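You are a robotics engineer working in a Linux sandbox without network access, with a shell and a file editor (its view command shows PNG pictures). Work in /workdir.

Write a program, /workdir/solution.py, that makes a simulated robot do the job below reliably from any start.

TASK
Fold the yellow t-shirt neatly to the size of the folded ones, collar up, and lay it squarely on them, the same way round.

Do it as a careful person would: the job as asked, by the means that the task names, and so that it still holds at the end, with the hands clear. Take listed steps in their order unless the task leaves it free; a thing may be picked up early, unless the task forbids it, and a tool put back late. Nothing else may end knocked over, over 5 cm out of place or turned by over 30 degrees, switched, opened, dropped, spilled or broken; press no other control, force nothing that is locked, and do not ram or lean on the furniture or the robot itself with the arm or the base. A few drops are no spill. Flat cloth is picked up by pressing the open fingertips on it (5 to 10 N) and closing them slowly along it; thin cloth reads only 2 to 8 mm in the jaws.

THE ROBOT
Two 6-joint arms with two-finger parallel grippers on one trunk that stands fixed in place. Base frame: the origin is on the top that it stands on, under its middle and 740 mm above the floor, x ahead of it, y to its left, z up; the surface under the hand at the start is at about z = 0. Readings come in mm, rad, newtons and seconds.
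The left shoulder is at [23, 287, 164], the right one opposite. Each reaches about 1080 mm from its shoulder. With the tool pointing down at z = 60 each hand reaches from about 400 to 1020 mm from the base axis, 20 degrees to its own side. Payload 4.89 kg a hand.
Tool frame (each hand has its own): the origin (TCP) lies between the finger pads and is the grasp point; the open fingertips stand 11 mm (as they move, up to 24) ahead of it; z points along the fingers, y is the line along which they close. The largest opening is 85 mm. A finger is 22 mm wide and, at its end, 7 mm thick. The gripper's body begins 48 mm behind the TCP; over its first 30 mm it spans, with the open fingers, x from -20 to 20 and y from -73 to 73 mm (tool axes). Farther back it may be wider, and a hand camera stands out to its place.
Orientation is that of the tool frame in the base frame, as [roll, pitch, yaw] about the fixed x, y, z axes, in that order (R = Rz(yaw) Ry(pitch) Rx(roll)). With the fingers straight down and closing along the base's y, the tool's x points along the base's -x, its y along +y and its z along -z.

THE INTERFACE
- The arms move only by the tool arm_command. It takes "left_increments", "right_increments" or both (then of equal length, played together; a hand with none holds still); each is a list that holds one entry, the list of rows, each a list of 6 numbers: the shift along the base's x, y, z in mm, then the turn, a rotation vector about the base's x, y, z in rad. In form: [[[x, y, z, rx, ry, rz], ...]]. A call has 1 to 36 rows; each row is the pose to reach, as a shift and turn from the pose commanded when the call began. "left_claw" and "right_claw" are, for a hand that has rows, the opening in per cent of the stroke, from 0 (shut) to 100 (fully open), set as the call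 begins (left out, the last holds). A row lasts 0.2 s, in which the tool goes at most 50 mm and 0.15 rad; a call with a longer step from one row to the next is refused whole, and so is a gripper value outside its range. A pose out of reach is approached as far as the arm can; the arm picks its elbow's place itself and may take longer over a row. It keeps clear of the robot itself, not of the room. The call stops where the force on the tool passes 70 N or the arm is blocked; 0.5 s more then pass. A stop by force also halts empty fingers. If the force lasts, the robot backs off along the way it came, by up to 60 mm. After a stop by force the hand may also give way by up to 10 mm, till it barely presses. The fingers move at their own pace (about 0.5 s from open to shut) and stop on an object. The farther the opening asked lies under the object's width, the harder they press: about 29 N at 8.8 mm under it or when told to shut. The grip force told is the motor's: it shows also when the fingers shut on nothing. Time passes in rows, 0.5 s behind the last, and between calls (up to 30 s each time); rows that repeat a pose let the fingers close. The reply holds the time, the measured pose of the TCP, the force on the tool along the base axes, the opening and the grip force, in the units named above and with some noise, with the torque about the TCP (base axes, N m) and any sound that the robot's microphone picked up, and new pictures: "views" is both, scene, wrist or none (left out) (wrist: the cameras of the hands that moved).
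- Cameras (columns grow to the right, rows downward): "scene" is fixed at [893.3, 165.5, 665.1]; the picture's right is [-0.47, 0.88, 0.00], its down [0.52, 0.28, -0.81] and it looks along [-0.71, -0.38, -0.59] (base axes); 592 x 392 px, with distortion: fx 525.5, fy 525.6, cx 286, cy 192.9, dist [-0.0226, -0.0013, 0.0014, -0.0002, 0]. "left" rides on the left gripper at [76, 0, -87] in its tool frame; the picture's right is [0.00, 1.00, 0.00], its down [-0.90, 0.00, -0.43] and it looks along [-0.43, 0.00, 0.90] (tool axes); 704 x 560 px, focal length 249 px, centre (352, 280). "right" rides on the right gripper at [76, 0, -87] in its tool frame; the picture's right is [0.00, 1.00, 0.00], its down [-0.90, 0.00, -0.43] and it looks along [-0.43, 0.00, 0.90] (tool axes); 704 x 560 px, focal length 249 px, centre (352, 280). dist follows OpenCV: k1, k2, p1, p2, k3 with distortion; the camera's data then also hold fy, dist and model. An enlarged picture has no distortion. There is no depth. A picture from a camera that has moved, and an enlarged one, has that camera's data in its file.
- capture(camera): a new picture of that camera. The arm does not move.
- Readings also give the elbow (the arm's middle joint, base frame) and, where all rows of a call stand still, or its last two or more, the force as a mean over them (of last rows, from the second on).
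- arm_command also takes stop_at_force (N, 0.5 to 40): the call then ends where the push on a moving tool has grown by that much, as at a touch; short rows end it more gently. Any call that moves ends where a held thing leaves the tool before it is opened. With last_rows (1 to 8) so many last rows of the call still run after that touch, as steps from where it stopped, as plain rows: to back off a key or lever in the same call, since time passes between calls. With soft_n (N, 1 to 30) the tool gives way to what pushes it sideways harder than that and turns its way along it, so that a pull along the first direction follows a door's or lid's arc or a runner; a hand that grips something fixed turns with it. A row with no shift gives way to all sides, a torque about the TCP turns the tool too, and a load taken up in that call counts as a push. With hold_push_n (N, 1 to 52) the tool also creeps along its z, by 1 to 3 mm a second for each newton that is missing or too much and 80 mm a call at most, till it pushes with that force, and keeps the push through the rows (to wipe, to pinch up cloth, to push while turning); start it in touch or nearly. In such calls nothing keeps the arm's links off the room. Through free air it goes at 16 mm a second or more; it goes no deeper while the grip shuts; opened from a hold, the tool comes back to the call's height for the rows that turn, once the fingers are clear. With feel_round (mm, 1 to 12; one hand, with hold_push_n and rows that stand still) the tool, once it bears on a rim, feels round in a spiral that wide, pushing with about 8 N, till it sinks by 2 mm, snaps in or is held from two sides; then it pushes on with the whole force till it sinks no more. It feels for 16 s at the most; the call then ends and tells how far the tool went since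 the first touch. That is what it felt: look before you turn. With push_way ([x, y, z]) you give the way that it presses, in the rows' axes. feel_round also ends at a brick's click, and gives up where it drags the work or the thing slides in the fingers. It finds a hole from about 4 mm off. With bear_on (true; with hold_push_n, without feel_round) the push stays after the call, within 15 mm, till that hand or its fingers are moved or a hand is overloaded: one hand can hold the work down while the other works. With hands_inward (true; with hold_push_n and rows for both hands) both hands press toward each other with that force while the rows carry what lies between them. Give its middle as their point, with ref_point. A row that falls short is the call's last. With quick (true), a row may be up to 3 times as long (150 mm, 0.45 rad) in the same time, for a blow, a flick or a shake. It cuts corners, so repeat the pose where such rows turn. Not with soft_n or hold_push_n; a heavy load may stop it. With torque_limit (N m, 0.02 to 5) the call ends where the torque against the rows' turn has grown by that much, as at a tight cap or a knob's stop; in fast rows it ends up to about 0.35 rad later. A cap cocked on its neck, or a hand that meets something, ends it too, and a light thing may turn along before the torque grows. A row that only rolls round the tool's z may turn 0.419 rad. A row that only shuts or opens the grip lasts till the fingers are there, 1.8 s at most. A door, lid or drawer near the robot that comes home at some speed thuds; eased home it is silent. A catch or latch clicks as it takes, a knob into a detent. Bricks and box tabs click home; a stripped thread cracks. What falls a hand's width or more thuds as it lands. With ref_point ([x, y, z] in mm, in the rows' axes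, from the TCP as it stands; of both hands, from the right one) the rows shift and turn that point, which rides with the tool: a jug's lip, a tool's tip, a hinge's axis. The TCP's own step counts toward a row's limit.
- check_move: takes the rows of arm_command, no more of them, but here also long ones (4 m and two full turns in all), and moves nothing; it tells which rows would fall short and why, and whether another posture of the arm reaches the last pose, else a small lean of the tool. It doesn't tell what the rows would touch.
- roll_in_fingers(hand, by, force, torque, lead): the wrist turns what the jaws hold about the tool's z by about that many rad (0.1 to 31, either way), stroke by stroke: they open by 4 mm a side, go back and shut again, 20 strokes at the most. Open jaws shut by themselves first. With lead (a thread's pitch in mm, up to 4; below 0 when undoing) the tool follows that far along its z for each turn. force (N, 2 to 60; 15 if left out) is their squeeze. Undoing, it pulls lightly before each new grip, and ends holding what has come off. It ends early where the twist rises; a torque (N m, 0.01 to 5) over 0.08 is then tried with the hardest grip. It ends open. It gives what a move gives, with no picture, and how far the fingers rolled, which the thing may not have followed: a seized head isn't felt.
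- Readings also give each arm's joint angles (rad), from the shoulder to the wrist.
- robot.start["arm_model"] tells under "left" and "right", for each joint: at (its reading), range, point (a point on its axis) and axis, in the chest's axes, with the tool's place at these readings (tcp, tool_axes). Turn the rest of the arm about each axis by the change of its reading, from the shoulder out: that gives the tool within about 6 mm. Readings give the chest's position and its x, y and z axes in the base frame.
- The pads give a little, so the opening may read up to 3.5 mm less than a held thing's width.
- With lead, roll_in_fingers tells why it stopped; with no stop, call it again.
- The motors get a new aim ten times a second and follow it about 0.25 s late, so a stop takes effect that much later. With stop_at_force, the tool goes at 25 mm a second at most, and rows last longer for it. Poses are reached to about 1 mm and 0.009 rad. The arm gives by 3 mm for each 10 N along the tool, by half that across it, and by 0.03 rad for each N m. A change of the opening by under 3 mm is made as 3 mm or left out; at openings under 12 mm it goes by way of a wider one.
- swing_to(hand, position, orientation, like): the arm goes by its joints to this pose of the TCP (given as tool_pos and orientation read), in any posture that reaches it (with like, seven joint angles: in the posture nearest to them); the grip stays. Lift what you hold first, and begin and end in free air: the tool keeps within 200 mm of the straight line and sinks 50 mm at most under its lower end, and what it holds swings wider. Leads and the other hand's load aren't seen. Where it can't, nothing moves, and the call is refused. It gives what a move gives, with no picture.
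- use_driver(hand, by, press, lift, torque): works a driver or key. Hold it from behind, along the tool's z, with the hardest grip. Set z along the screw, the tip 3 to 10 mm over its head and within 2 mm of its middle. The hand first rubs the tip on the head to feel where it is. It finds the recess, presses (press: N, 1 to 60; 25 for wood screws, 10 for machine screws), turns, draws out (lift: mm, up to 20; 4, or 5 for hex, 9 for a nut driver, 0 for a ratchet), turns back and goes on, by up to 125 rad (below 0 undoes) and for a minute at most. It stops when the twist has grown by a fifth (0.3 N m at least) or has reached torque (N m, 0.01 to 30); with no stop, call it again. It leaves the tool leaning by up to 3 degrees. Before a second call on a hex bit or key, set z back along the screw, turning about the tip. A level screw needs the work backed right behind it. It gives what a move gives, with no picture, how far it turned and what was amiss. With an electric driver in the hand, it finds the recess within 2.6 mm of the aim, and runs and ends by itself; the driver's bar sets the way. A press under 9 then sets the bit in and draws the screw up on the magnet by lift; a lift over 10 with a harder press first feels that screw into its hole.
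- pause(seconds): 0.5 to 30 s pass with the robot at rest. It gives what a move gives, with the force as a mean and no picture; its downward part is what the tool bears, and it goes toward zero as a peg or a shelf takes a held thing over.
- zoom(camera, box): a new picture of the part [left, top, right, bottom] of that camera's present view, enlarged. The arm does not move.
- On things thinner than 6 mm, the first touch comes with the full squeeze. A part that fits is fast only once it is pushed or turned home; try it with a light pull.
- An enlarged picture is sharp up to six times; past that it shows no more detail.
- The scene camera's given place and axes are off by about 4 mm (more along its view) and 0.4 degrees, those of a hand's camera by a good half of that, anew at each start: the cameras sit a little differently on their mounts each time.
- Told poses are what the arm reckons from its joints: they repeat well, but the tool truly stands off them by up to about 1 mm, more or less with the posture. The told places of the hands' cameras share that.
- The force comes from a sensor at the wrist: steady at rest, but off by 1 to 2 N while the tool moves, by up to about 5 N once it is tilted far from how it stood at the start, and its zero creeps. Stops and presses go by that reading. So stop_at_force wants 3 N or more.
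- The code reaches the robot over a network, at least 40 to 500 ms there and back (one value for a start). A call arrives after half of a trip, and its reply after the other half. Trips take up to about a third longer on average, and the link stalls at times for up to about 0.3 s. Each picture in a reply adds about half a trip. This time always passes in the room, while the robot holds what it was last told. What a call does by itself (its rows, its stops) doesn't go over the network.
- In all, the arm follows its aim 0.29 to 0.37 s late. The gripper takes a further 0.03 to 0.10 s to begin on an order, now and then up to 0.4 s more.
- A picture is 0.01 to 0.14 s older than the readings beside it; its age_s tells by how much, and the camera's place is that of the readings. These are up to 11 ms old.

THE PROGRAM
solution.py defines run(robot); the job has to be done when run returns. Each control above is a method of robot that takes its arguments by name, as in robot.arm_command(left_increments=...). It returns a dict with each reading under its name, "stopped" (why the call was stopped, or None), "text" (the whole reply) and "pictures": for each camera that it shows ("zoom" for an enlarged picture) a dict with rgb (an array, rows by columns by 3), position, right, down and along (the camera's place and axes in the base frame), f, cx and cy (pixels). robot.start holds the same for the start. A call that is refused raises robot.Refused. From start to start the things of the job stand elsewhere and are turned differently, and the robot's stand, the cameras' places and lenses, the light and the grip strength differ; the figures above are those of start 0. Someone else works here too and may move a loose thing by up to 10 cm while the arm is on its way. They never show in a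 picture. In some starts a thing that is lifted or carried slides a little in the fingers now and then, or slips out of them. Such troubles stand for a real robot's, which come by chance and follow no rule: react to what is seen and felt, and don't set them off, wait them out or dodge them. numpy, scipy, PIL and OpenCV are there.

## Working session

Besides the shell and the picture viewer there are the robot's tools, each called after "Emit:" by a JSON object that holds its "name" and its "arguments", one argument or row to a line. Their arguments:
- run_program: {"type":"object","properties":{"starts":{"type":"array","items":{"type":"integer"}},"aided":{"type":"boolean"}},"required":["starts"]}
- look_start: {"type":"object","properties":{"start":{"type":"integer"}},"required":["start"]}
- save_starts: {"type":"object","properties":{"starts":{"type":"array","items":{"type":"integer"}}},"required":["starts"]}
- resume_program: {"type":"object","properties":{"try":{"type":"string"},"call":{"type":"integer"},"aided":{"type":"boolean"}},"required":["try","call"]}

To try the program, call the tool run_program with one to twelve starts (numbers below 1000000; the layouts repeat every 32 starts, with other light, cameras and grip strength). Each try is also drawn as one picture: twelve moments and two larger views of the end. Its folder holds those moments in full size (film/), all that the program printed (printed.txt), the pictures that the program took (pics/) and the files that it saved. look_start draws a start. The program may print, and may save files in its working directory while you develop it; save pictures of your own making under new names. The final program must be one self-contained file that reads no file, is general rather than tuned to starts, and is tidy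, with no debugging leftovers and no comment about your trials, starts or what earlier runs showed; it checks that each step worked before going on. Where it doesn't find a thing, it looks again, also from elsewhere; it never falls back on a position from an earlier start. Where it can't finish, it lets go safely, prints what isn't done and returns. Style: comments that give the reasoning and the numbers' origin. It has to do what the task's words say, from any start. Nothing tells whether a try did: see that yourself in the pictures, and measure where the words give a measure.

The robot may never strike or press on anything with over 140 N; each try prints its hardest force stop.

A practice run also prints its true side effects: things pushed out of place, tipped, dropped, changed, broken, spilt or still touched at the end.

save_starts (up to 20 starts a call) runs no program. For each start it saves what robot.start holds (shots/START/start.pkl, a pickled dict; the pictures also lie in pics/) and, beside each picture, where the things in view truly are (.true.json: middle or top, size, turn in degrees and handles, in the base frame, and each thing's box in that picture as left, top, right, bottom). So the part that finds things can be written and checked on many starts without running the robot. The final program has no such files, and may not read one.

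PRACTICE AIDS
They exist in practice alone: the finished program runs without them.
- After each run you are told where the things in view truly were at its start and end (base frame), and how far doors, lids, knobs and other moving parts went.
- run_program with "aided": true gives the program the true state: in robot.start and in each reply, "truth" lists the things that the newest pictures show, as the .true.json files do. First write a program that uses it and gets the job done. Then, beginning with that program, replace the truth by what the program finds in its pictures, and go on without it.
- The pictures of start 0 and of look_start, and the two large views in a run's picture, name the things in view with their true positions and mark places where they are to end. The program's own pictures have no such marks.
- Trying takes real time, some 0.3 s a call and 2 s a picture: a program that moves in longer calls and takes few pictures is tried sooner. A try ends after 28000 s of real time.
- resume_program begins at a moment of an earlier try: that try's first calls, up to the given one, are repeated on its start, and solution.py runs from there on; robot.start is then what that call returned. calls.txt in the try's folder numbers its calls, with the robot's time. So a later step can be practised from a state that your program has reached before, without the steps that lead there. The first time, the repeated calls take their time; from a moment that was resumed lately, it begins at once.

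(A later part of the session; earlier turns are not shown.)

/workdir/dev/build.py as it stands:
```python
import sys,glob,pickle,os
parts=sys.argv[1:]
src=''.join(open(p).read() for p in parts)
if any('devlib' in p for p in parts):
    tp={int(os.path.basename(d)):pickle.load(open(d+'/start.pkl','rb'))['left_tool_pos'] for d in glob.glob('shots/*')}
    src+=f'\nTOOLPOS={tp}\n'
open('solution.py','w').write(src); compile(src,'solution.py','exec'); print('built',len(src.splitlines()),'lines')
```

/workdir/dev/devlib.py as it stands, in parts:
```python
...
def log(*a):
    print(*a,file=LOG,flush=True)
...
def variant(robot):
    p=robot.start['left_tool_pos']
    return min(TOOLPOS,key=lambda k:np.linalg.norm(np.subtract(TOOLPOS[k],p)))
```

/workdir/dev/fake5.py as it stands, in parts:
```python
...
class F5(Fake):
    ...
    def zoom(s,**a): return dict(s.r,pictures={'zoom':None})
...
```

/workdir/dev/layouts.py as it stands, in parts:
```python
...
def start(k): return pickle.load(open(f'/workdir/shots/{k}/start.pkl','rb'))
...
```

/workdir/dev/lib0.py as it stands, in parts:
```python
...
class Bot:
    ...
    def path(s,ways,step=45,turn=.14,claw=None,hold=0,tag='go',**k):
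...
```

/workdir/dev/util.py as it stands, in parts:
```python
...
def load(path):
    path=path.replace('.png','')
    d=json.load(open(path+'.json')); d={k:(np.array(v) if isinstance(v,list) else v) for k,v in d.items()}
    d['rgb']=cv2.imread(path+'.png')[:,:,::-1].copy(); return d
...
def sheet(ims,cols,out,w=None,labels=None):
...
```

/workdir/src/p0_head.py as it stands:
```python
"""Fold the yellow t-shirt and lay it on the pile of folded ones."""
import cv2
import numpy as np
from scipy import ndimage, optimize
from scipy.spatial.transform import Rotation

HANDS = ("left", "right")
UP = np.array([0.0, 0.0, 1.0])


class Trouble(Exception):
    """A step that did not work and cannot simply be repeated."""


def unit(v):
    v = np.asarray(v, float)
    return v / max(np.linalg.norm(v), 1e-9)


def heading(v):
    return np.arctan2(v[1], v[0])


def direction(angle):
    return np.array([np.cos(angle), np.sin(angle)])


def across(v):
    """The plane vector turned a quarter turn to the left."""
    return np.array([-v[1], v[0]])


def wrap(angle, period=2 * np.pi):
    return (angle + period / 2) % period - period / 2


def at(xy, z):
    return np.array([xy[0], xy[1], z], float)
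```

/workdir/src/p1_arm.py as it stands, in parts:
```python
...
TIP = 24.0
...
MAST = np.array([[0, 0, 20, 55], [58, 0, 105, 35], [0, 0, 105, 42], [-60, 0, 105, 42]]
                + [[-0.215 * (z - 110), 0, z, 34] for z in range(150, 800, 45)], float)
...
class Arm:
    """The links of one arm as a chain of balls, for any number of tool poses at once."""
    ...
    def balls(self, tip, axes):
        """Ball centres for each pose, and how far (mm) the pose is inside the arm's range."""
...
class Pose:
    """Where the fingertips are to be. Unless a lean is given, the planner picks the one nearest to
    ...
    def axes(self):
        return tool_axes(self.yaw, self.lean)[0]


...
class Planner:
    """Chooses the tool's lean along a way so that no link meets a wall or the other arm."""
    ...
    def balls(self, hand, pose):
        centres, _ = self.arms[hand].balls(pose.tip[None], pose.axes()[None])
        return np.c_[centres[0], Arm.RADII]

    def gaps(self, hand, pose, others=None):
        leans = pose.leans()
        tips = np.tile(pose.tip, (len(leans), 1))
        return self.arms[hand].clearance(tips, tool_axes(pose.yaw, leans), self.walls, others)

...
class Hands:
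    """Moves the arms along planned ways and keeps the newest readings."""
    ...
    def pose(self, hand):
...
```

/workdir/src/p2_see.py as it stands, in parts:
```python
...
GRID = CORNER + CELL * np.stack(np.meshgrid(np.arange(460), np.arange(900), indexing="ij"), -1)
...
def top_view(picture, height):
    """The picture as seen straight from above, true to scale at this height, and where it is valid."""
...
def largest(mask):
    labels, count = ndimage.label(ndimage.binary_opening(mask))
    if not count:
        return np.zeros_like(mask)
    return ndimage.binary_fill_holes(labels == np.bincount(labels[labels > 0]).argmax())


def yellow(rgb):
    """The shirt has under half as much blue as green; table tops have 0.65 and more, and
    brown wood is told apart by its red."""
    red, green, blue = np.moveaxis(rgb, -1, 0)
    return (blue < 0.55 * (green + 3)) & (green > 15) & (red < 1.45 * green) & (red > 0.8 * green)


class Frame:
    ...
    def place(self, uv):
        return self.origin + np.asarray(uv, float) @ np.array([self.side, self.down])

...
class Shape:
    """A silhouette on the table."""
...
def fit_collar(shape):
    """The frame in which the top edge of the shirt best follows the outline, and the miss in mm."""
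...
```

Emit:
{"name": "run_program", "arguments": {
  "starts": [6,12,38,44,70,76,102,108,134,140,166,172],
  "aided": true
}}

```text
start 6: the program crashed; ended at 27 s after 9 calls; force stops 0; side effects: none; picture: runs/010_start6/film.png
truly, at the start (base frame, mm): yellow t-shirt middle [217.0, 48.0, 26.0], its own corners (two of the hem, then the upper outer ends) [[232.0, 36.0, 1.0], [219.0, 102.0, 1.0], [211.0, 143.0, 5.0], [255.0, -43.0, 1.0]], the middle of its top edge [256.0, 157.0, 1.0], 24% lying open; folded teal t-shirt middle [256.0, -247.0, 31.0], turned -121.0 degrees; folded blue t-shirt middle [264.0, -244.0, 10.0], turned -123.0 degrees
truly, at the end (base frame, mm): yellow t-shirt middle [320.0, 173.0, 7.0], its own corners (two of the hem, then the upper outer ends) [[339.0, 242.0, 2.0], [315.0, 385.0, 12.0], [555.0, 249.0, 9.0], [230.0, -4.0, 16.0]], the middle of its top edge [420.0, 27.0, 3.0], 67% lying open; folded teal t-shirt middle [256.0, -247.0, 31.0], turned -121.0 degrees; folded blue t-shirt middle [264.0, -244.0, 10.0], turned -123.0 degrees
Traceback (most recent call last):
  File "solution.py", line 541, in run
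    S=e_look(H); F,m=fit_collar(S); log('collar',F.origin,F.angle,m)
  File "solution.py", line 476, in e_look
    if hasattr(H.robot._r,'mask'): return Shape(H.robot._r.mask(globals()))
                                                ~~~~~~~~~~~~~~~^^^^^^^^^^^
TypeError: Robot.__getattr__.<locals>.call() takes 0 positional arguments but 1 was given

start 12: the program crashed; ended at 27 s after 9 calls; force stops 0; side effects: none; picture: runs/010_start12/film.png
truly, at the start (base frame, mm): yellow t-shirt middle [203.0, 63.0, 26.0], its own corners (two of the hem, then the upper outer ends) [[221.0, 58.0, 1.0], [184.0, 113.0, 1.0], [161.0, 148.0, 5.0], [273.0, -7.0, 1.0]], the middle of its top edge [197.0, 178.0, 1.0], 24% lying open
truly, at the end (base frame, mm): yellow t-shirt middle [332.0, 172.0, 9.0], its own corners (two of the hem, then the upper outer ends) [[343.0, 245.0, 6.0], [279.0, 400.0, 9.0], [540.0, 295.0, 5.0], [274.0, -43.0, 18.0]], the middle of its top edge [454.0, 52.0, 2.0], 65% lying open; folded teal t-shirt middle [229.0, -243.0, 31.0], turned -100.0 degrees; folded blue t-shirt middle [239.0, -246.0, 10.0], turned -102.0 degrees
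Traceback (most recent call last):
  File "solution.py", line 541, in run
    S=e_look(H); F,m=fit_collar(S); log('collar',F.origin,F.angle,m)
  File "solution.py", line 476, in e_look
    if hasattr(H.robot._r,'mask'): return Shape(H.robot._r.mask(globals()))
                                                ~~~~~~~~~~~~~~~^^^^^^^^^^^
TypeError: Robot.__getattr__.<locals>.call() takes 0 positional arguments but 1 was given

start 38: the program crashed; ended at 29 s after 9 calls; force stops 0; side effects: none; picture: runs/010_start38/film.png
truly, at the start (base frame, mm): yellow t-shirt middle [217.0, 48.0, 26.0], its own corners (two of the hem, then the upper outer ends) [[232.0, 36.0, 1.0], [219.0, 102.0, 1.0], [211.0, 143.0, 5.0], [255.0, -43.0, 1.0]], the middle of its top edge [256.0, 157.0, 1.0], 24% lying open; folded teal t-shirt middle [256.0, -247.0, 31.0], turned -121.0 degrees
truly, at the end (base frame, mm): yellow t-shirt middle [311.0, 173.0, 7.0], its own corners (two of the hem, then the upper outer ends) [[328.0, 245.0, 2.0], [274.0, 393.0, 2.0], [542.0, 260.0, 8.0], [224.0, -5.0, 12.0]], the middle of its top edge [417.0, 33.0, 3.0], 67% lying open; folded teal t-shirt middle [256.0, -247.0, 31.0], turned -121.0 degrees; folded blue t-shirt middle [264.0, -244.0, 10.0], turned -123.0 degrees
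Traceback (most recent call last):
  File "solution.py", line 541, in run
    S=e_look(H); F,m=fit_collar(S); log('collar',F.origin,F.angle,m)
  File "solution.py", line 476, in e_look
    if hasattr(H.robot._r,'mask'): return Shape(H.robot._r.mask(globals()))
                                                ~~~~~~~~~~~~~~~^^^^^^^^^^^
TypeError: Robot.__getattr__.<locals>.call() takes 0 positional arguments but 1 was given

start 44: the program crashed; ended at 21 s after 9 calls; force stops 0; side effects: none; picture: runs/010_start44/film.png
truly, at the start (base frame, mm): yellow t-shirt middle [203.0, 63.0, 26.0], its own corners (two of the hem, then the upper outer ends) [[221.0, 58.0, 1.0], [184.0, 113.0, 1.0], [161.0, 148.0, 5.0], [273.0, -7.0, 1.0]], the middle of its top edge [197.0, 178.0, 1.0], 24% lying open
truly, at the end (base frame, mm): yellow t-shirt middle [334.0, 190.0, 8.0], its own corners (two of the hem, then the upper outer ends) [[352.0, 260.0, 10.0], [312.0, 377.0, 2.0], [553.0, 285.0, 2.0], [220.0, -28.0, 18.0]], the middle of its top edge [448.0, 48.0, 2.0], 70% lying open; folded teal t-shirt middle [229.0, -243.0, 31.0], turned -100.0 degrees; folded blue t-shirt middle [239.0, -246.0, 10.0], turned -102.0 degrees
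Traceback (most recent call last):
  File "solution.py", line 541, in run
    S=e_look(H); F,m=fit_collar(S); log('collar',F.origin,F.angle,m)
  File "solution.py", line 476, in e_look
    if hasattr(H.robot._r,'mask'): return Shape(H.robot._r.mask(globals()))
                                                ~~~~~~~~~~~~~~~^^^^^^^^^^^
TypeError: Robot.__getattr__.<locals>.call() takes 0 positional arguments but 1 was given

start 70: the program crashed; ended at 28 s after 9 calls; force stops 0; side effects: none; picture: runs/010_start70/film.png
truly, at the start (base frame, mm): yellow t-shirt middle [217.0, 48.0, 26.0], its own corners (two of the hem, then the upper outer ends) [[232.0, 36.0, 1.0], [219.0, 102.0, 1.0], [211.0, 143.0, 5.0], [255.0, -43.0, 1.0]], the middle of its top edge [256.0, 157.0, 1.0], 24% lying open; folded teal t-shirt middle [256.0, -247.0, 31.0], turned -121.0 degrees; folded blue t-shirt middle [264.0, -244.0, 10.0], turned -123.0 degrees
truly, at the end (base frame, mm): yellow t-shirt middle [319.0, 160.0, 7.0], its own corners (two of the hem, then the upper outer ends) [[328.0, 232.0, 2.0], [295.0, 375.0, 2.0], [553.0, 249.0, 6.0], [228.0, -9.0, 10.0]], the middle of its top edge [428.0, 21.0, 4.0], 68% lying open; folded teal t-shirt middle [256.0, -247.0, 31.0], turned -121.0 degrees; folded blue t-shirt middle [264.0, -244.0, 10.0], turned -123.0 degrees
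Traceback (most recent call last):
  File "solution.py", line 541, in run
    S=e_look(H); F,m=fit_collar(S); log('collar',F.origin,F.angle,m)
  File "solution.py", line 476, in e_look
    if hasattr(H.robot._r,'mask'): return Shape(H.robot._r.mask(globals()))
                                                ~~~~~~~~~~~~~~~^^^^^^^^^^^
TypeError: Robot.__getattr__.<locals>.call() takes 0 positional arguments but 1 was given

start 76: the program crashed; ended at 28 s after 9 calls; force stops 0; side effects: none; picture: runs/010_start76/film.png
truly, at the start (base frame, mm): yellow t-shirt middle [203.0, 63.0, 26.0], its own corners (two of the hem, then the upper outer ends) [[221.0, 58.0, 1.0], [184.0, 113.0, 1.0], [161.0, 148.0, 5.0], [273.0, -7.0, 1.0]], the middle of its top edge [197.0, 178.0, 1.0], 24% lying open
truly, at the end (base frame, mm): yellow t-shirt middle [339.0, 188.0, 7.0], its own corners (two of the hem, then the upper outer ends) [[360.0, 253.0, 4.0], [319.0, 376.0, 2.0], [561.0, 280.0, 2.0], [236.0, -31.0, 22.0]], the middle of its top edge [454.0, 43.0, 2.0], 71% lying open; folded teal t-shirt middle [229.0, -243.0, 31.0], turned -100.0 degrees; folded blue t-shirt middle [239.0, -246.0, 10.0], turned -102.0 degrees
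Traceback (most recent call last):
  File "solution.py", line 541, in run
    S=e_look(H); F,m=fit_collar(S); log('collar',F.origin,F.angle,m)
  File "solution.py", line 476, in e_look
    if hasattr(H.robot._r,'mask'): return Shape(H.robot._r.mask(globals()))
                                                ~~~~~~~~~~~~~~~^^^^^^^^^^^
TypeError: Robot.__getattr__.<locals>.call() takes 0 positional arguments but 1 was given

start 102: the program crashed; ended at 32 s after 9 calls; force stops 0; side effects: none; picture: runs/010_start102/film.png
truly, at the start (base frame, mm): yellow t-shirt middle [217.0, 49.0, 26.0], its own corners (two of the hem, then the upper outer ends) [[232.0, 36.0, 1.0], [219.0, 102.0, 1.0], [211.0, 143.0, 5.0], [255.0, -43.0, 1.0]], the middle of its top edge [256.0, 157.0, 1.0], 24% lying open; folded teal t-shirt middle [256.0, -247.0, 31.0], turned -120.0 degrees; folded blue t-shirt middle [264.0, -244.0, 10.0], turned -123.0 degrees
truly, at the end (base frame, mm): yellow t-shirt middle [310.0, 182.0, 7.0], its own corners (two of the hem, then the upper outer ends) [[326.0, 249.0, 2.0], [271.0, 403.0, 2.0], [543.0, 255.0, 8.0], [213.0, 16.0, 13.0]], the middle of its top edge [412.0, 32.0, 2.0], 68% lying open; folded teal t-shirt middle [256.0, -247.0, 31.0], turned -120.0 degrees; folded blue t-shirt middle [264.0, -244.0, 10.0], turned -123.0 degrees
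Traceback (most recent call last):
  File "solution.py", line 541, in run
    S=e_look(H); F,m=fit_collar(S); log('collar',F.origin,F.angle,m)
  File "solution.py", line 476, in e_look
    if hasattr(H.robot._r,'mask'): return Shape(H.robot._r.mask(globals()))
                                                ~~~~~~~~~~~~~~~^^^^^^^^^^^
TypeError: Robot.__getattr__.<locals>.call() takes 0 positional arguments but 1 was given

start 108: the program crashed; ended at 22 s after 9 calls; force stops 0; side effects: none; picture: runs/010_start108/film.png
truly, at the start (base frame, mm): yellow t-shirt middle [203.0, 63.0, 26.0], its own corners (two of the hem, then the upper outer ends) [[221.0, 58.0, 1.0], [184.0, 113.0, 1.0], [161.0, 148.0, 5.0], [273.0, -7.0, 1.0]], the middle of its top edge [197.0, 178.0, 1.0], 24% lying open
truly, at the end (base frame, mm): yellow t-shirt middle [332.0, 169.0, 8.0], its own corners (two of the hem, then the upper outer ends) [[343.0, 241.0, 5.0], [282.0, 384.0, 2.0], [539.0, 292.0, 1.0], [272.0, -46.0, 17.0]], the middle of its top edge [457.0, 45.0, 2.0], 68% lying open; folded teal t-shirt middle [229.0, -243.0, 31.0], turned -100.0 degrees; folded blue t-shirt middle [239.0, -246.0, 10.0], turned -102.0 degrees
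Traceback (most recent call last):
  File "solution.py", line 541, in run
    S=e_look(H); F,m=fit_collar(S); log('collar',F.origin,F.angle,m)
  File "solution.py", line 476, in e_look
    if hasattr(H.robot._r,'mask'): return Shape(H.robot._r.mask(globals()))
                                                ~~~~~~~~~~~~~~~^^^^^^^^^^^
TypeError: Robot.__getattr__.<locals>.call() takes 0 positional arguments but 1 was given

start 134: the program crashed; ended at 28 s after 9 calls; force stops 0; side effects: none; picture: runs/010_start134/film.png
truly, at the start (base frame, mm): yellow t-shirt middle [217.0, 49.0, 26.0], its own corners (two of the hem, then the upper outer ends) [[232.0, 36.0, 1.0], [219.0, 102.0, 1.0], [211.0, 143.0, 5.0], [255.0, -43.0, 1.0]], the middle of its top edge [256.0, 157.0, 1.0], 24% lying open; folded teal t-shirt middle [256.0, -247.0, 31.0], turned -120.0 degrees; folded blue t-shirt middle [264.0, -244.0, 10.0], turned -123.0 degrees
truly, at the end (base frame, mm): yellow t-shirt middle [337.0, 168.0, 8.0], its own corners (two of the hem, then the upper outer ends) [[348.0, 242.0, 1.0], [311.0, 381.0, 3.0], [569.0, 255.0, 7.0], [246.0, -7.0, 12.0]], the middle of its top edge [441.0, 29.0, 3.0], 66% lying open; folded teal t-shirt middle [256.0, -247.0, 31.0], turned -120.0 degrees; folded blue t-shirt middle [264.0, -244.0, 10.0], turned -123.0 degrees
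Traceback (most recent call last):
  File "solution.py", line 541, in run
    S=e_look(H); F,m=fit_collar(S); log('collar',F.origin,F.angle,m)
  File "solution.py", line 476, in e_look
    if hasattr(H.robot._r,'mask'): return Shape(H.robot._r.mask(globals()))
                                                ~~~~~~~~~~~~~~~^^^^^^^^^^^
TypeError: Robot.__getattr__.<locals>.call() takes 0 positional arguments but 1 was given

start 140: the program crashed; ended at 26 s after 9 calls; force stops 0; side effects: none; picture: runs/010_start140/film.png
truly, at the start (base frame, mm): yellow t-shirt middle [203.0, 63.0, 26.0], its own corners (two of the hem, then the upper outer ends) [[221.0, 58.0, 1.0], [184.0, 113.0, 1.0], [161.0, 148.0, 5.0], [273.0, -7.0, 1.0]], the middle of its top edge [197.0, 178.0, 1.0], 24% lying open; folded blue t-shirt middle [239.0, -246.0, 10.0], turned -102.0 degrees
truly, at the end (base frame, mm): yellow t-shirt middle [337.0, 190.0, 7.0], its own corners (two of the hem, then the upper outer ends) [[360.0, 255.0, 5.0], [320.0, 395.0, 2.0], [548.0, 289.0, 1.0], [252.0, -33.0, 22.0]], the middle of its top edge [454.0, 48.0, 2.0], 69% lying open; folded teal t-shirt middle [229.0, -243.0, 31.0], turned -100.0 degrees; folded blue t-shirt middle [239.0, -246.0, 10.0], turned -102.0 degrees
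Traceback (most recent call last):
  File "solution.py", line 541, in run
    S=e_look(H); F,m=fit_collar(S); log('collar',F.origin,F.angle,m)
  File "solution.py", line 476, in e_look
    if hasattr(H.robot._r,'mask'): return Shape(H.robot._r.mask(globals()))
                                                ~~~~~~~~~~~~~~~^^^^^^^^^^^
TypeError: Robot.__getattr__.<locals>.call() takes 0 positional arguments but 1 was given

start 166: the program crashed; ended at 23 s after 9 calls; force stops 0; side effects: none; picture: runs/010_start166/film.png
truly, at the start (base frame, mm): yellow t-shirt middle [217.0, 48.0, 26.0], its own corners (two of the hem, then the upper outer ends) [[232.0, 36.0, 1.0], [219.0, 102.0, 1.0], [211.0, 143.0, 5.0], [255.0, -43.0, 1.0]], the middle of its top edge [256.0, 157.0, 1.0], 24% lying open
truly, at the end (base frame, mm): yellow t-shirt middle [338.0, 183.0, 7.0], its own corners (two of the hem, then the upper outer ends) [[344.0, 251.0, 1.0], [317.0, 371.0, 2.0], [574.0, 258.0, 7.0], [241.0, 11.0, 15.0]], the middle of its top edge [444.0, 33.0, 3.0], 67% lying open; folded teal t-shirt middle [256.0, -247.0, 31.0], turned -121.0 degrees; folded blue t-shirt middle [264.0, -244.0, 10.0], turned -123.0 degrees
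Traceback (most recent call last):
  File "solution.py", line 541, in run
    S=e_look(H); F,m=fit_collar(S); log('collar',F.origin,F.angle,m)
  File "solution.py", line 476, in e_look
    if hasattr(H.robot._r,'mask'): return Shape(H.robot._r.mask(globals()))
                                                ~~~~~~~~~~~~~~~^^^^^^^^^^^
TypeError: Robot.__getattr__.<locals>.call() takes 0 positional arguments but 1 was given

start 172: the program crashed; ended at 30 s after 9 calls; force stops 0; side effects: none; picture: runs/010_start172/film.png
truly, at the start (base frame, mm): yellow t-shirt middle [203.0, 63.0, 26.0], its own corners (two of the hem, then the upper outer ends) [[221.0, 58.0, 1.0], [184.0, 113.0, 1.0], [161.0, 148.0, 5.0], [273.0, -7.0, 1.0]], the middle of its top edge [197.0, 178.0, 1.0], 24% lying open; folded teal t-shirt middle [229.0, -243.0, 31.0], turned -100.0 degrees; folded blue t-shirt middle [239.0, -246.0, 10.0], turned -102.0 degrees
truly, at the end (base frame, mm): yellow t-shirt middle [316.0, 161.0, 7.0], its own corners (two of the hem, then the upper outer ends) [[338.0, 228.0, 2.0], [276.0, 366.0, 2.0], [540.0, 266.0, 8.0], [250.0, -48.0, 16.0]], the middle of its top edge [430.0, 28.0, 2.0], 67% lying open; folded teal t-shirt middle [229.0, -243.0, 31.0], turned -100.0 degrees; folded blue t-shirt middle [239.0, -246.0, 10.0], turned -102.0 degrees
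Traceback (most recent call last):
  File "solution.py", line 541, in run
    S=e_look(H); F,m=fit_collar(S); log('collar',F.origin,F.angle,m)
  File "solution.py", line 476, in e_look
    if hasattr(H.robot._r,'mask'): return Shape(H.robot._r.mask(globals()))
                                                ~~~~~~~~~~~~~~~^^^^^^^^^^^
TypeError: Robot.__getattr__.<locals>.call() takes 0 positional arguments but 1 was given
```

```bash
cd /workdir; sed -i "s/if hasattr(H.robot._r,'mask'):/if type(H.robot._r).__name__=='F5':/" dev/e5.py
cat > dev/guard.py <<'E'

_run=run
def run(robot):
    import traceback
    try: _run(robot)
    except Exception as e:
        log(traceback.format_exc()); print('EXC',repr(e)[:100])
E
python3 dev/build.py src/p0_head.py src/p1_arm.py src/p2_see.py dev/devlib.py dev/e5.py dev/guard.py; python3 dev/fake5.py 6
python3 - <<'E'
import sys; sys.path.insert(0,'dev')
from util import *
exec(open('src/p0_head.py').read()+open('src/p2_see.py').read())
for d in sorted(glob.glob('runs/010_start*')):
    c=load(glob.glob(d+'/pics/*zoom.png')[0]); rgb,seen=top_view(c,4); s=Shape(largest(yellow(rgb)&seen)); f,m=fit_collar(s); print(d[9:],f.place((0,15)).round(),round(m,1),GRID[seen].min(0),GRID[seen].max(0))
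E
```

```text
built 594 lines
6 3.1 ['18 strain 0.0', '19 strain 0.14', '18 strain 0.05', '23 strain 0.14', '18 strain 0.33', '19 strain 0.8']
start102 [430.  49.] 2.3 [  20. -348.] [668. 654.]
start108 [253. 354.] 23.6 [ 76. 338.] [386. 528.]
start12 [268. 351.] 22.7 [ 74. 338.] [394. 534.]
start134 [285. 339.] 15.3 [ 72. 332.] [400. 530.]
start140 [295. 347.] 14.3 [ 66. 332.] [398. 534.]
start166 [298. 336.] 11.3 [ 60. 322.] [398. 528.]
start172 [424.  27.] 0.9 [  20. -346.] [668. 654.]
start38 [432.  49.] 2.8 [  22. -358.] [670. 644.]
start44 [293. 347.] 15.4 [ 68. 332.] [400. 534.]
start6 [478.  78.] 2.8 [  22. -350.] [672. 654.]
start70 [481.  75.] 2.7 [  22. -358.] [670. 646.]
start76 [297. 347.] 12.8 [ 66. 332.] [402. 538.]
```

```bash
cd /workdir; for k in 108 134 6; do grep -v TRUTH runs/010_start$k/log.txt | cut -c1-330 | sed -e "s/'left_claw': [0-9.]*, //" | tail -5; done; python3 - <<'E'
import sys; sys.path.insert(0,'dev')
from util import *
ims=[];lab=[]
for k in (6,38,70,102,172,108):
    for p in sorted(glob.glob(f'runs/010_start{k}/pics/*zoom.png')):
        ims.append(load(p)['rgb']); lab.append(k)
sheet(ims,3,'tmp/a.png',w=500,labels=lab)
E
```

```text
span 420.81149897027586
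  #6 arm_com 19r {} real 63/294 t 19.1 | l [246, 375, 49] F[0.1, -1.1, 0.0] o3.4 | r [240, -36, 46] F[0.0, 1.5, 0.3] o2.3 
  #7 arm_com 1r {'right_claw': 30.6} real 12/306 t 20.3 | l [246, 375, 49] F[0.0, 0.2, 0.1] o25.5 | r [240, -37, 47] F[-0.3, 0.1, 0.3] o26.2 
  #8 arm_com 20r {'right_claw': 58.8} real 13/319 t 21.7 | l [245, 376, 92] F[-0.2, 0.4, 0.2] o49.8 | r [240, -36, 92] F[-0.2, -0.1, 0.2] o50.5 stopped in row 4 (left hand): the arm was blocked (arm near the robot's body); the commanded pose is now the m
  #9 zoom 0r {'camera': 'left', 'box': [162, 10, 542, 312]} real 2/321 t None 
span 418.1555747730266
  #6 arm_com 19r {} real 55/348 t 24.9 | l [248, 374, 50] F[0.2, -1.9, 0.1] o4.0 | r [239, -35, 47] F[1.3, 1.5, 0.2] o3.6 
  #7 arm_com 1r {'right_claw': 30.6} real 12/359 t 26.1 | l [248, 374, 50] F[0.1, -0.1, 0.0] o26.0 | r [239, -35, 47] F[1.5, 0.1, 0.1] o25.6 
  #8 arm_com 20r {'right_claw': 58.8} real 10/370 t 27.5 | l [247, 375, 102] F[0.1, 0.2, 0.1] o50.0 | r [239, -36, 100] F[0.7, 0.1, -0.5] o49.6 stopped in row 4 (left hand): the arm was blocked (arm near the robot's body); the commanded pose is now the m
  #9 zoom 0r {'camera': 'left', 'box': [162, 10, 542, 312]} real 1/371 t None 
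span 405.3331018872339
  #6 arm_com 19r {} real 78/291 t 21.0 | l [234, 366, 43] F[0.3, -0.3, 0.8] o3.3 | r [210, -28, 35] F[0.2, 0.9, 0.3] o3.6 
  #7 arm_com 1r {'right_claw': 30.6} real 12/303 t 22.1 | l [235, 366, 42] F[0.7, 0.8, 0.7] o26.4 | r [210, -29, 35] F[-0.2, 0.2, -0.1] o26.1 
  #8 arm_com 20r {'right_claw': 58.8} real 16/319 t 27.1 | l [485, 150, 523] F[0.3, 1.1, 0.3] o50.5 | r [480, -279, 354] F[0.0, 0.0, -0.1] o50.2 
  #9 zoom 0r {'camera': 'left', 'box': [162, 10, 542, 312]} real 2/321 t None 
```

View /workdir/tmp/a.png

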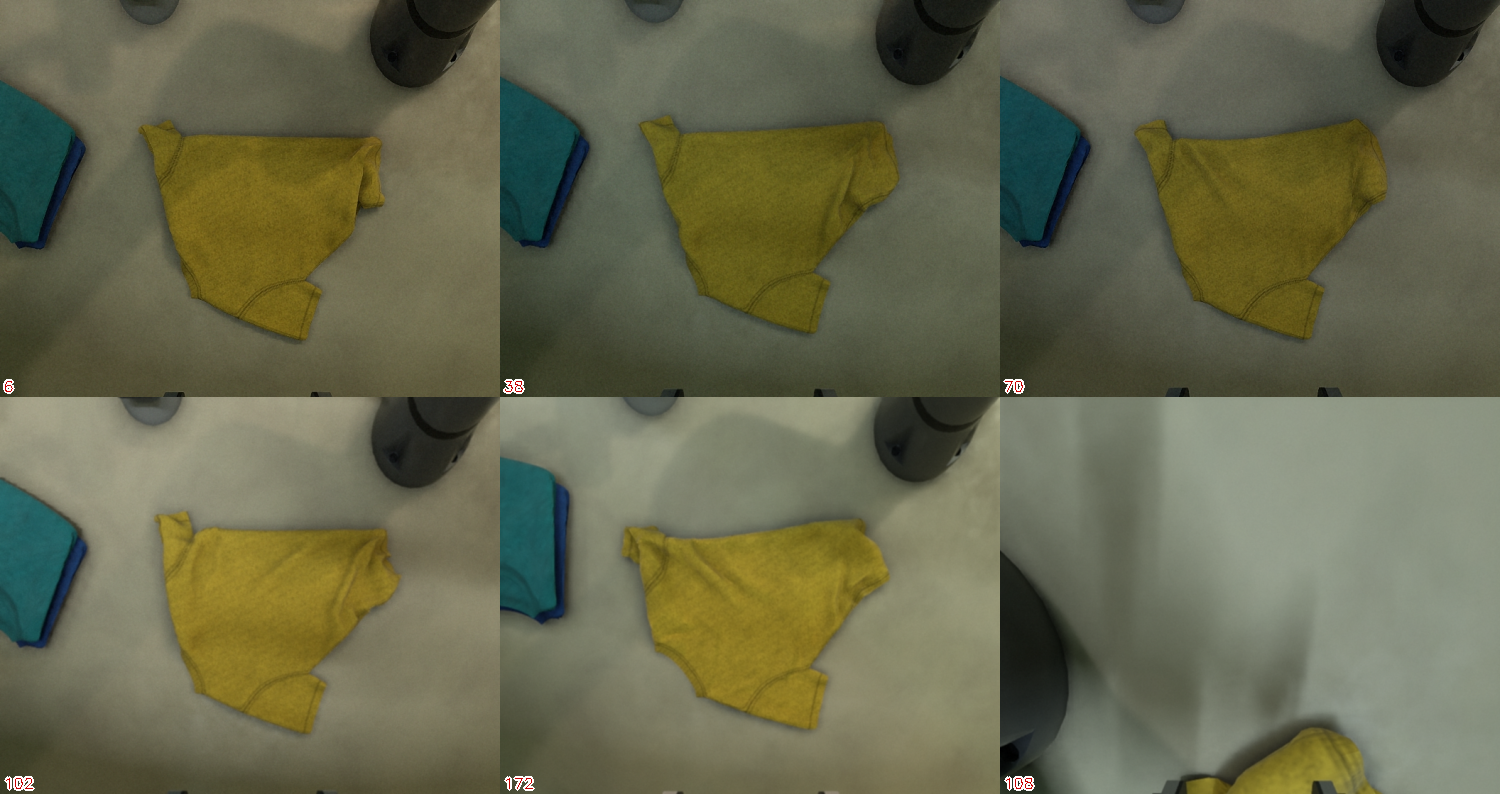

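```bash
cd /workdir; cat > dev/e6.py <<'E'
def rows_for(H,h,poses):
    p0=H.pose(h); t0=p0.tip-TIP*p0.axes()[:,2]
    return [np.r_[p.tip-TIP*p.axes()[:,2]-t0,Rotation.from_matrix(p.axes()@p0.axes().T).as_rotvec()].tolist() for p in poses]
def run(robot):
    H=Hands(robot); t=time.time()
    for h,b in (('left',(60,420)),):
        for z in (10,300):
            poses=[Pose(at(np.array(b)+r*direction(-.3),z),0,[0,0]) for r in range(300,100,-10)]
            r=robot.check_move(**{h+'_increments':[rows_for(H,h,poses)]}); log(time.time()-t,{k:v for k,v in r.items()})
        poses=[Pose([x,0,10],0,[0,0]) for x in range(300,0,-10)]
        r=robot.check_move(**{h+'_increments':[rows_for(H,h,poses)]}); log(time.time()-t,r['text'])
    r=robot.check_move(left_increments=[rows_for(H,'left',[Pose([450,y,100],0,[0,0]) for y in range(200,0,-10)])],right_increments=[rows_for(H,'right',[Pose([450,-y,100],0,[0,0]) for y in range(200,0,-10)])]); log(time.time()-t,r['text'])
E
python3 dev/build.py src/p0_head.py src/p1_arm.py dev/devlib.py dev/e6.py dev/guard.py
```

```text
built 360 lines
```

Emit:
{"name": "run_program", "arguments": {
  "starts": [6],
  "aided": true
}}

```text
start 6: the program ran to its end; ended at 0 s after 4 calls; force stops 0; side effects: none; picture: runs/011_start6/film.png
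truly, at the start (base frame, mm): yellow t-shirt middle [217.0, 48.0, 26.0], its own corners (two of the hem, then the upper outer ends) [[232.0, 36.0, 1.0], [219.0, 102.0, 1.0], [211.0, 143.0, 5.0], [255.0, -43.0, 1.0]], the middle of its top edge [256.0, 157.0, 1.0], 24% lying open; folded teal t-shirt middle [256.0, -247.0, 31.0], turned -121.0 degrees; folded blue t-shirt middle [264.0, -244.0, 10.0], turned -123.0 degrees
truly, at the end (base frame, mm): yellow t-shirt middle [217.0, 48.0, 26.0], its own corners (two of the hem, then the upper outer ends) [[232.0, 36.0, 1.0], [219.0, 102.0, 1.0], [211.0, 143.0, 5.0], [255.0, -43.0, 1.0]], the middle of its top edge [256.0, 157.0, 1.0], 24% lying open; folded teal t-shirt middle [256.0, -247.0, 31.0], turned -121.0 degrees; folded blue t-shirt middle [264.0, -244.0, 10.0], turned -123.0 degrees
```

```bash
cd /workdir; cut -c1-1500 runs/011_start6/log.txt
```

```text
0.6659128665924072 {'stopped': None, 'text': "left hand would fall short: row 7, 8, 9, 10, 11, 12, 13, 14, 15, 16, 17, 18, 19, 20 (row 7: the arm would meet the robot's body; short by 5.0 mm and 0.0 rad; no clear posture reaches the last pose from here)", 'left hand would fall short': "row 7, 8, 9, 10, 11, 12, 13, 14, 15, 16, 17, 18, 19, 20 (row 7: the arm would meet the robot's body; short by 5.0 mm and 0.0 rad; no clear posture reaches the last pose from here)", 'truth': [{'name': 'yellow t-shirt', 'centre': [217.0, 48.0, 26.0], 'corners': [[132.0, -5.0, 31.0], [281.0, -71.0, 8.0], [286.0, 140.0, 8.0], [124.0, 119.0, 5.0]], 'top_z': 73.0, 'own_corners': [[232.0, 36.0, 1.0], [219.0, 102.0, 1.0], [211.0, 143.0, 5.0], [255.0, -43.0, 1.0]], 'lies_open': 0.24, 'neck': [256.0, 157.0, 1.0]}, {'name': 'folded teal t-shirt', 'centre': [256.0, -247.0, 31.0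], 'size': [189.0, 229.0, 21.0], 'yaw': -121.0, 'tilt': 0, 'foot_top_z': [21.0, 42.0]}, {'name': 'folded blue t-shirt', 'centre': [264.0, -244.0, 10.0], 'size': [189.0, 229.0, 21.0], 'yaw': -123.0, 'tilt': 0, 'foot_top_z': [-2.0, 22.0]}], 'pictures': {}}
1.0714190006256104 {'stopped': None, 'text': "left hand would fall short: row 16, 17, 18, 19, 20 (row 16: the arm would meet the robot's body; short by 13.0 mm and 0.0 rad; no clear posture reaches the last pose from here; it does with the tool turned by [0.192, 0.192, 0.0] rad about the base axes)", 'left hand would fall short': "row 16, 17, 18, 19, 20 (row 16: the arm would meet the robot's body; short by 13.0 mm and 0.0 rad; no clear posture reaches the last pose from here; it does with the tool turned by [0.192, 0.192, 0.0] rad about the base axes)", 'truth': [{'name': 'yellow t-shirt', 'centre': [217.0, 48.0, 26.0], 'corners': [[132.0, -5.0, 31.0], [281.0, -71.0, 8.0], [286.0, 140.0, 8.0], [124.0, 119.0, 5.0]], 'top_z': 73.0, 'own_corners': [[232.0, 36.0, 1.0], [219.0, 102.0, 1.0], [211.0, 143.0, 5.0], [255.0, -43.0, 1.0]], 'lies_open': 0.24, 'neck': [256.0, 157.0, 1.0]}, {'name': 'folded teal t-shirt', 'centre': [256.0, -247.0, 31.0], 'size': [189.0, 229.0, 21.0], 'yaw': -121.0, 'tilt': 0, 'foot_top_z': [21.0, 42.0]}, {'name': 'folded blue t-shirt', 'centre': [264.0, -244.0, 10.0], 'size': [189.0, 229.0, 21.0], 'yaw': -123.0, 'tilt': 0, 'foot_top_z': [-2.0, 22.0]}], 'pictures': {}}
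1.6715927124023438 left hand would fall short: row 21, 22, 23, 24, 25, 26, 27, 28, 29, 30 (row 21: the arm would meet the robot's body; short by 8.0 mm and 0.0 rad; no clear posture reaches the last pose from here)
2.1980957984924316 every row is in reach
```

```bash
cd /workdir; cat > dev/e6.py <<'E'
import re
def rows_for(H,h,poses):
    p0=H.pose(h); t0=p0.tip-TIP*p0.axes()[:,2]
    return [np.r_[p.tip-TIP*p.axes()[:,2]-t0,Rotation.from_matrix(p.axes()@p0.axes().T).as_rotvec()].tolist() for p in poses]
def run(robot):
    H=Hands(robot); rng=np.random.default_rng(variant(robot)); out=[]
    for i in range(130):
        h=HANDS[i%2]; m=1 if h=='left' else -1
        kind=rng.choice(['base','base','base','mast'])
        b=np.array([60,420*m]) if kind=='base' else np.zeros(2)
        a=rng.uniform(-1.7,1.7); z=rng.choice([5,5,50,100,200,300,420]); yaw=rng.uniform(-2.2,2.2)
        lean=rng.choice([0,0,.3,.6])*direction(rng.uniform(0,7))
        if kind=='mast': a=rng.uniform(-1.2,1.2)
        poses=[Pose([480,250*m,300],0,[0,0]),Pose(at(b+420*direction(a*.6),300),yaw*.5,[0,0])]+[Pose(at(b+r*direction(a),z),yaw,lean) for r in range(390,50,-10)]
        r=robot.check_move(**{h+'_increments':[rows_for(H,h,poses)]})
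        out.append(dict(h=h,kind=str(kind),poses=[(p.tip.tolist(),p.yaw,list(p.lean)) for p in poses],text=r['text']))
    json.dump(out,open('probe.json','w'))
E
python3 dev/build.py src/p0_head.py src/p1_arm.py dev/devlib.py dev/e6.py dev/guard.py
```

```text
built 365 lines
```

Emit:
{"name": "run_program", "arguments": {
  "starts": [6,0,23],
  "aided": true
}}

```text
start 6: the program ran to its end; ended at 13 s after 130 calls; force stops 0; side effects: none; picture: runs/012_start6/film.png
truly, at the start (base frame, mm): yellow t-shirt middle [217.0, 48.0, 26.0], its own corners (two of the hem, then the upper outer ends) [[232.0, 36.0, 1.0], [219.0, 102.0, 1.0], [211.0, 143.0, 5.0], [255.0, -43.0, 1.0]], the middle of its top edge [256.0, 157.0, 1.0], 24% lying open; folded teal t-shirt middle [256.0, -247.0, 31.0], turned -121.0 degrees; folded blue t-shirt middle [264.0, -244.0, 10.0], turned -123.0 degrees
truly, at the end (base frame, mm): yellow t-shirt middle [217.0, 48.0, 26.0], its own corners (two of the hem, then the upper outer ends) [[232.0, 36.0, 1.0], [219.0, 102.0, 1.0], [211.0, 143.0, 5.0], [255.0, -43.0, 1.0]], the middle of its top edge [256.0, 157.0, 1.0], 24% lying open; folded teal t-shirt middle [256.0, -247.0, 31.0], turned -121.0 degrees; folded blue t-shirt middle [264.0, -244.0, 10.0], turned -123.0 degrees

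start 0: the program ran to its end; ended at 51 s after 130 calls; force stops 0; side effects: none; picture: runs/012_start0/film.png
truly, at the start (base frame, mm): yellow t-shirt middle [361.0, -59.0, 26.0], its own corners (two of the hem, then the upper outer ends) [[344.0, -52.0, 1.0], [374.0, -111.0, 1.0], [393.0, -149.0, 5.0], [300.0, 18.0, 1.0]], the middle of its top edge [353.0, -174.0, 1.0], 24% lying open; folded teal t-shirt middle [279.0, 293.0, 31.0], turned 122.0 degrees; folded blue t-shirt middle [274.0, 288.0, 10.0], turned 120.0 degrees
truly, at the end (base frame, mm): yellow t-shirt middle [361.0, -59.0, 26.0], its own corners (two of the hem, then the upper outer ends) [[344.0, -52.0, 1.0], [374.0, -111.0, 1.0], [393.0, -149.0, 5.0], [300.0, 18.0, 1.0]], the middle of its top edge [353.0, -174.0, 1.0], 24% lying open; folded teal t-shirt middle [279.0, 293.0, 31.0], turned 122.0 degrees; folded blue t-shirt middle [274.0, 288.0, 10.0], turned 120.0 degrees

start 23: the program ran to its end; ended at 38 s after 130 calls; force stops 0; side effects: none; picture: runs/012_start23/film.png
truly, at the start (base frame, mm): yellow t-shirt middle [283.0, 368.0, 26.0], its own corners (two of the hem, then the upper outer ends) [[266.0, 377.0, 1.0], [293.0, 315.0, 1.0], [309.0, 277.0, 5.0], [227.0, 450.0, 1.0]], the middle of its top edge [268.0, 254.0, 1.0], 24% lying open; folded teal t-shirt middle [238.0, 646.0, 31.0], turned 61.0 degrees; folded blue t-shirt middle [230.0, 643.0, 10.0], turned 59.0 degrees
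truly, at the end (base frame, mm): yellow t-shirt middle [283.0, 368.0, 26.0], its own corners (two of the hem, then the upper outer ends) [[266.0, 377.0, 1.0], [293.0, 315.0, 1.0], [309.0, 277.0, 5.0], [227.0, 450.0, 1.0]], the middle of its top edge [268.0, 254.0, 1.0], 24% lying open; folded teal t-shirt middle [238.0, 646.0, 31.0], turned 61.0 degrees; folded blue t-shirt middle [230.0, 643.0, 10.0], turned 59.0 degrees
```

```bash
cd /workdir; cat > dev/t_probe.py <<'E'
import sys,json,glob,re,collections; sys.path.insert(0,'dev')
from layouts import *
exec(open('src/p0_head.py').read()+open('src/p1_arm.py').read())
P=Planner(start(6)); D=[]
for f in glob.glob('runs/012*/probe.json'):
    for o in json.load(open(f)):
        m=re.search(r'\(row (\d+): ([^;]*); short by ([\d.]+) mm and ([\d.]+)',o['text'])
        poses=[Pose(t,y,l) for t,y,l in o['poses']]
        if not m: D.append((o['h'],o['kind'],poses,len(poses),'ok',0)); continue
        D.append((o['h'],o['kind'],poses,int(m[1])-1,m[2],float(m[3])))
if __name__=='__main__':
    print(collections.Counter((d[1],d[4]) for d in D))
    rows=[]
    for h,kind,poses,n,why,short in D:
        if n<3 or why=='ok': continue
        a,b=poses[n-1],poses[n]; p=Pose(b.tip+unit(a.tip-b.tip)*min(short,10),b.yaw,b.lean)
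        B=P.balls(h,p); G=np.linalg.norm(B[:,None,:3]-B[:,:3],axis=2)-B[:,3]-B[:,3,None]
        I=np.where(Arm.HAND|np.isin(Arm.NAMES,('wrist1','wrist2')))[0]; J=np.where(Arm.ROOT)[0]
        g=G[np.ix_(I,J)]; i,j=np.unravel_index(g.argmin(),g.shape)
        M=np.linalg.norm(B[:,None,:3]-MAST[:,:3],axis=2)-MAST[:,3]-B[:,3,None]
        rows.append((P.gaps(h,p)[0],kind,why[:28],h,p.tip.round(),round(p.yaw,1),np.round(p.lean,1),Arm.NAMES[I[i]],Arm.NAMES[J[j]],round(g.min()),'mast',round(M.min())))
    rows.sort(key=lambda r:-r[0])
    print(len(rows),np.percentile([r[0] for r in rows],[10,50,75,90,100]))
    for r in rows[:45]: print(round(r[0]),*r[1:])
E
python3 dev/t_probe.py
```

```text
Counter({('base', "the arm would meet the robot's body"): 200, ('base', "the arm can't take that pose from this posture"): 40, ('mast', 'the arm would meet the other arm'): 36, ('mast', "the arm would meet the robot's body"): 33, ('mast', 'ok'): 29, ('base', 'joint 6 at its end (1 is at the shoulder)'): 23, ('base', 'ok'): 15, ('base', 'the arm would meet the other arm'): 5, ('mast', 'joint 6 at its end (1 is at the shoulder)'): 5, ('base', 'joint 1 at its end (1 is at the shoulder)'): 4})
276 [-27.17152517  10.54098545  23.27858581  26.55770058  79.4297009 ]
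79 mast the arm would meet the other right [226. 280. 100.] -0.2 [-0.1  0.3] wrist2 upper 298 mast 79
73 mast the arm would meet the other right [252. 278.  50.] -0.7 [0. 0.] wrist2 upper 290 mast 73
66 mast the arm would meet the other right [320. 154. 300.] 1.3 [-0.5 -0.4] wrist2 upper 305 mast 95
54 mast the arm would meet the other right [250. 199.   5.] -0.6 [-0.  0.] wrist2 upper 279 mast 97
34 base the arm would meet the robot right [ 209. -499.   50.] 0.2 [0.6 0.2] jaws shoulder 34 mast 227
34 base the arm would meet the robot left [188. 381.  50.] 1.4 [0.5 0.3] jaws shoulder 34 mast 176
33 base the arm would meet the robot left [238. 311.  50.] 2.0 [0. 0.] jaws shoulder 33 mast 172
32 base the arm would meet the robot right [ 132. -593.  100.] 0.1 [ 0.3 -0.1] jaws shoulder 32 mast 208
32 base the arm would meet the robot left [ 78. 212.  50.] 1.0 [-0.  0.] jaws shoulder 32 mast 94
31 base the arm would meet the robot right [ 228. -318.  200.] -1.2 [0.2 0.2] fingers shoulder 31 mast 60
30 base the arm would meet the robot right [ 266. -382.  100.] 0.7 [-0. -0.] jaws shoulder 30 mast 56
30 base the arm would meet the robot right [  97. -625.  200.] -0.9 [-0.  -0.3] fingers shoulder 30 mast 299
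30 base the arm would meet the robot right [  67. -214.   50.] -1.2 [ 0. -0.] jaws shoulder 30 mast 90
30 base the arm would meet the robot left [157. 239.  50.] 1.7 [-0. -0.] jaws shoulder 30 mast 142
30 base the arm would meet the robot left [147. 240.  50.] 0.7 [-0. -0.] camera shoulder 30 mast 142
29 base the arm would meet the robot left [180. 418. 100.] -1.9 [-0.1  0.6] fingers shoulder 29 mast 94
29 base the arm would meet the robot left [110. 335. 200.] 0.3 [0.5 0.3] fingers shoulder 29 mast 191
29 base the arm would meet the robot left [191. 569.  50.] -0.6 [-0.  0.] jaws shoulder 29 mast 68
29 base the arm would meet the robot right [  87. -628.  100.] -0.7 [-0.  0.] jaws shoulder 29 mast 235
28 base the arm would meet the robot right [ 136. -224.  100.] -1.2 [ 0. -0.] jaws shoulder 28 mast 133
28 base the arm would meet the robot left [138. 337.   5.] 1.8 [0.4 0.4] fingers base 33 mast 177
28 base the arm would meet the robot right [ 183. -584.  100.] -0.6 [-0. -0.] jaws shoulder 28 mast 79
28 base the arm would meet the robot right [ 121. -666.   50.] -0.4 [-0.1 -0.3] jaws shoulder 28 mast 285
28 base the arm would meet the robot right [ 184. -216.  100.] 1.6 [0.3 0.5] jaws shoulder 28 mast 166
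27 base the arm would meet the robot left [105. 231.  50.] 1.9 [ 0. -0.] jaws shoulder 29 mast 124
27 base the arm would meet the robot left [ 45. 608. 100.] -0.3 [0. 0.] jaws shoulder 27 mast 300
27 base the arm would meet the robot right [  50. -619.  100.] -0.1 [0. 0.] jaws shoulder 27 mast 299
27 base the arm would meet the robot left [156. 548. 100.] 0.0 [-0.1  0.3] jaws shoulder 27 mast 71
26 base the arm would meet the robot right [ 115. -242.  100.] -1.8 [-0.1  0.3] jaws shoulder 26 mast 145
25 base the arm would meet the robot left [128. 347. 200.] 1.3 [0.5 0.4] fingers shoulder 25 mast 179
24 base the arm would meet the robot right [  45. -171.   50.] 1.9 [0.2 0.2] jaws shoulder 24 mast 110
24 base the arm would meet the robot right [ 241. -334.   50.] 1.9 [0.2 0.2] jaws shoulder 24 mast 66
24 base the arm would meet the robot left [303. 262.  50.] -1.4 [-0.6 -0.1] jaws shoulder 25 mast 54
24 base the arm would meet the robot right [ 115. -224.   50.] 1.6 [ 0. -0.] camera shoulder 24 mast 162
24 base the arm would meet the robot left [ 86. 227.  50.] 1.6 [-0. -0.] jaws shoulder 24 mast 103
24 base the arm would meet the robot left [230. 515.   5.] -0.4 [0.1 0.3] wrist2 upper 30 mast 169
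24 base the arm would meet the robot left [365. 347.  50.] 1.3 [-0.1 -0.3] wrist2 upper 29 mast 110
23 base the arm would meet the robot left [114. 220.   5.] 0.6 [ 0.2 -0.2] wrist2 upper 30 mast 89
23 base the arm would meet the robot right [ 326. -533.    5.] 0.0 [ 0.2 -0.3] wrist2 upper 30 mast 215
23 base the arm would meet the robot right [ 157. -649.    5.] -0.2 [ 0. -0.] wrist2 upper 30 mast 225
23 base the arm would meet the robot left [164. 194.   5.] -0.4 [-0. -0.] wrist2 upper 30 mast 116
23 base the arm would meet the robot left [216. 226.   5.] -1.2 [-0. -0.] wrist2 upper 30 mast 177
23 base the arm would meet the robot right [ 256. -573.    5.] 1.1 [-0. -0.] wrist2 upper 30 mast 197
23 base the arm would meet the robot left [281. 305.   5.] -0.1 [-0. -0.] wrist2 upper 30 mast 162
23 base the arm would meet the robot left [293. 331.   5.] 1.9 [-0. -0.] wrist2 upper 30 mast 148
```

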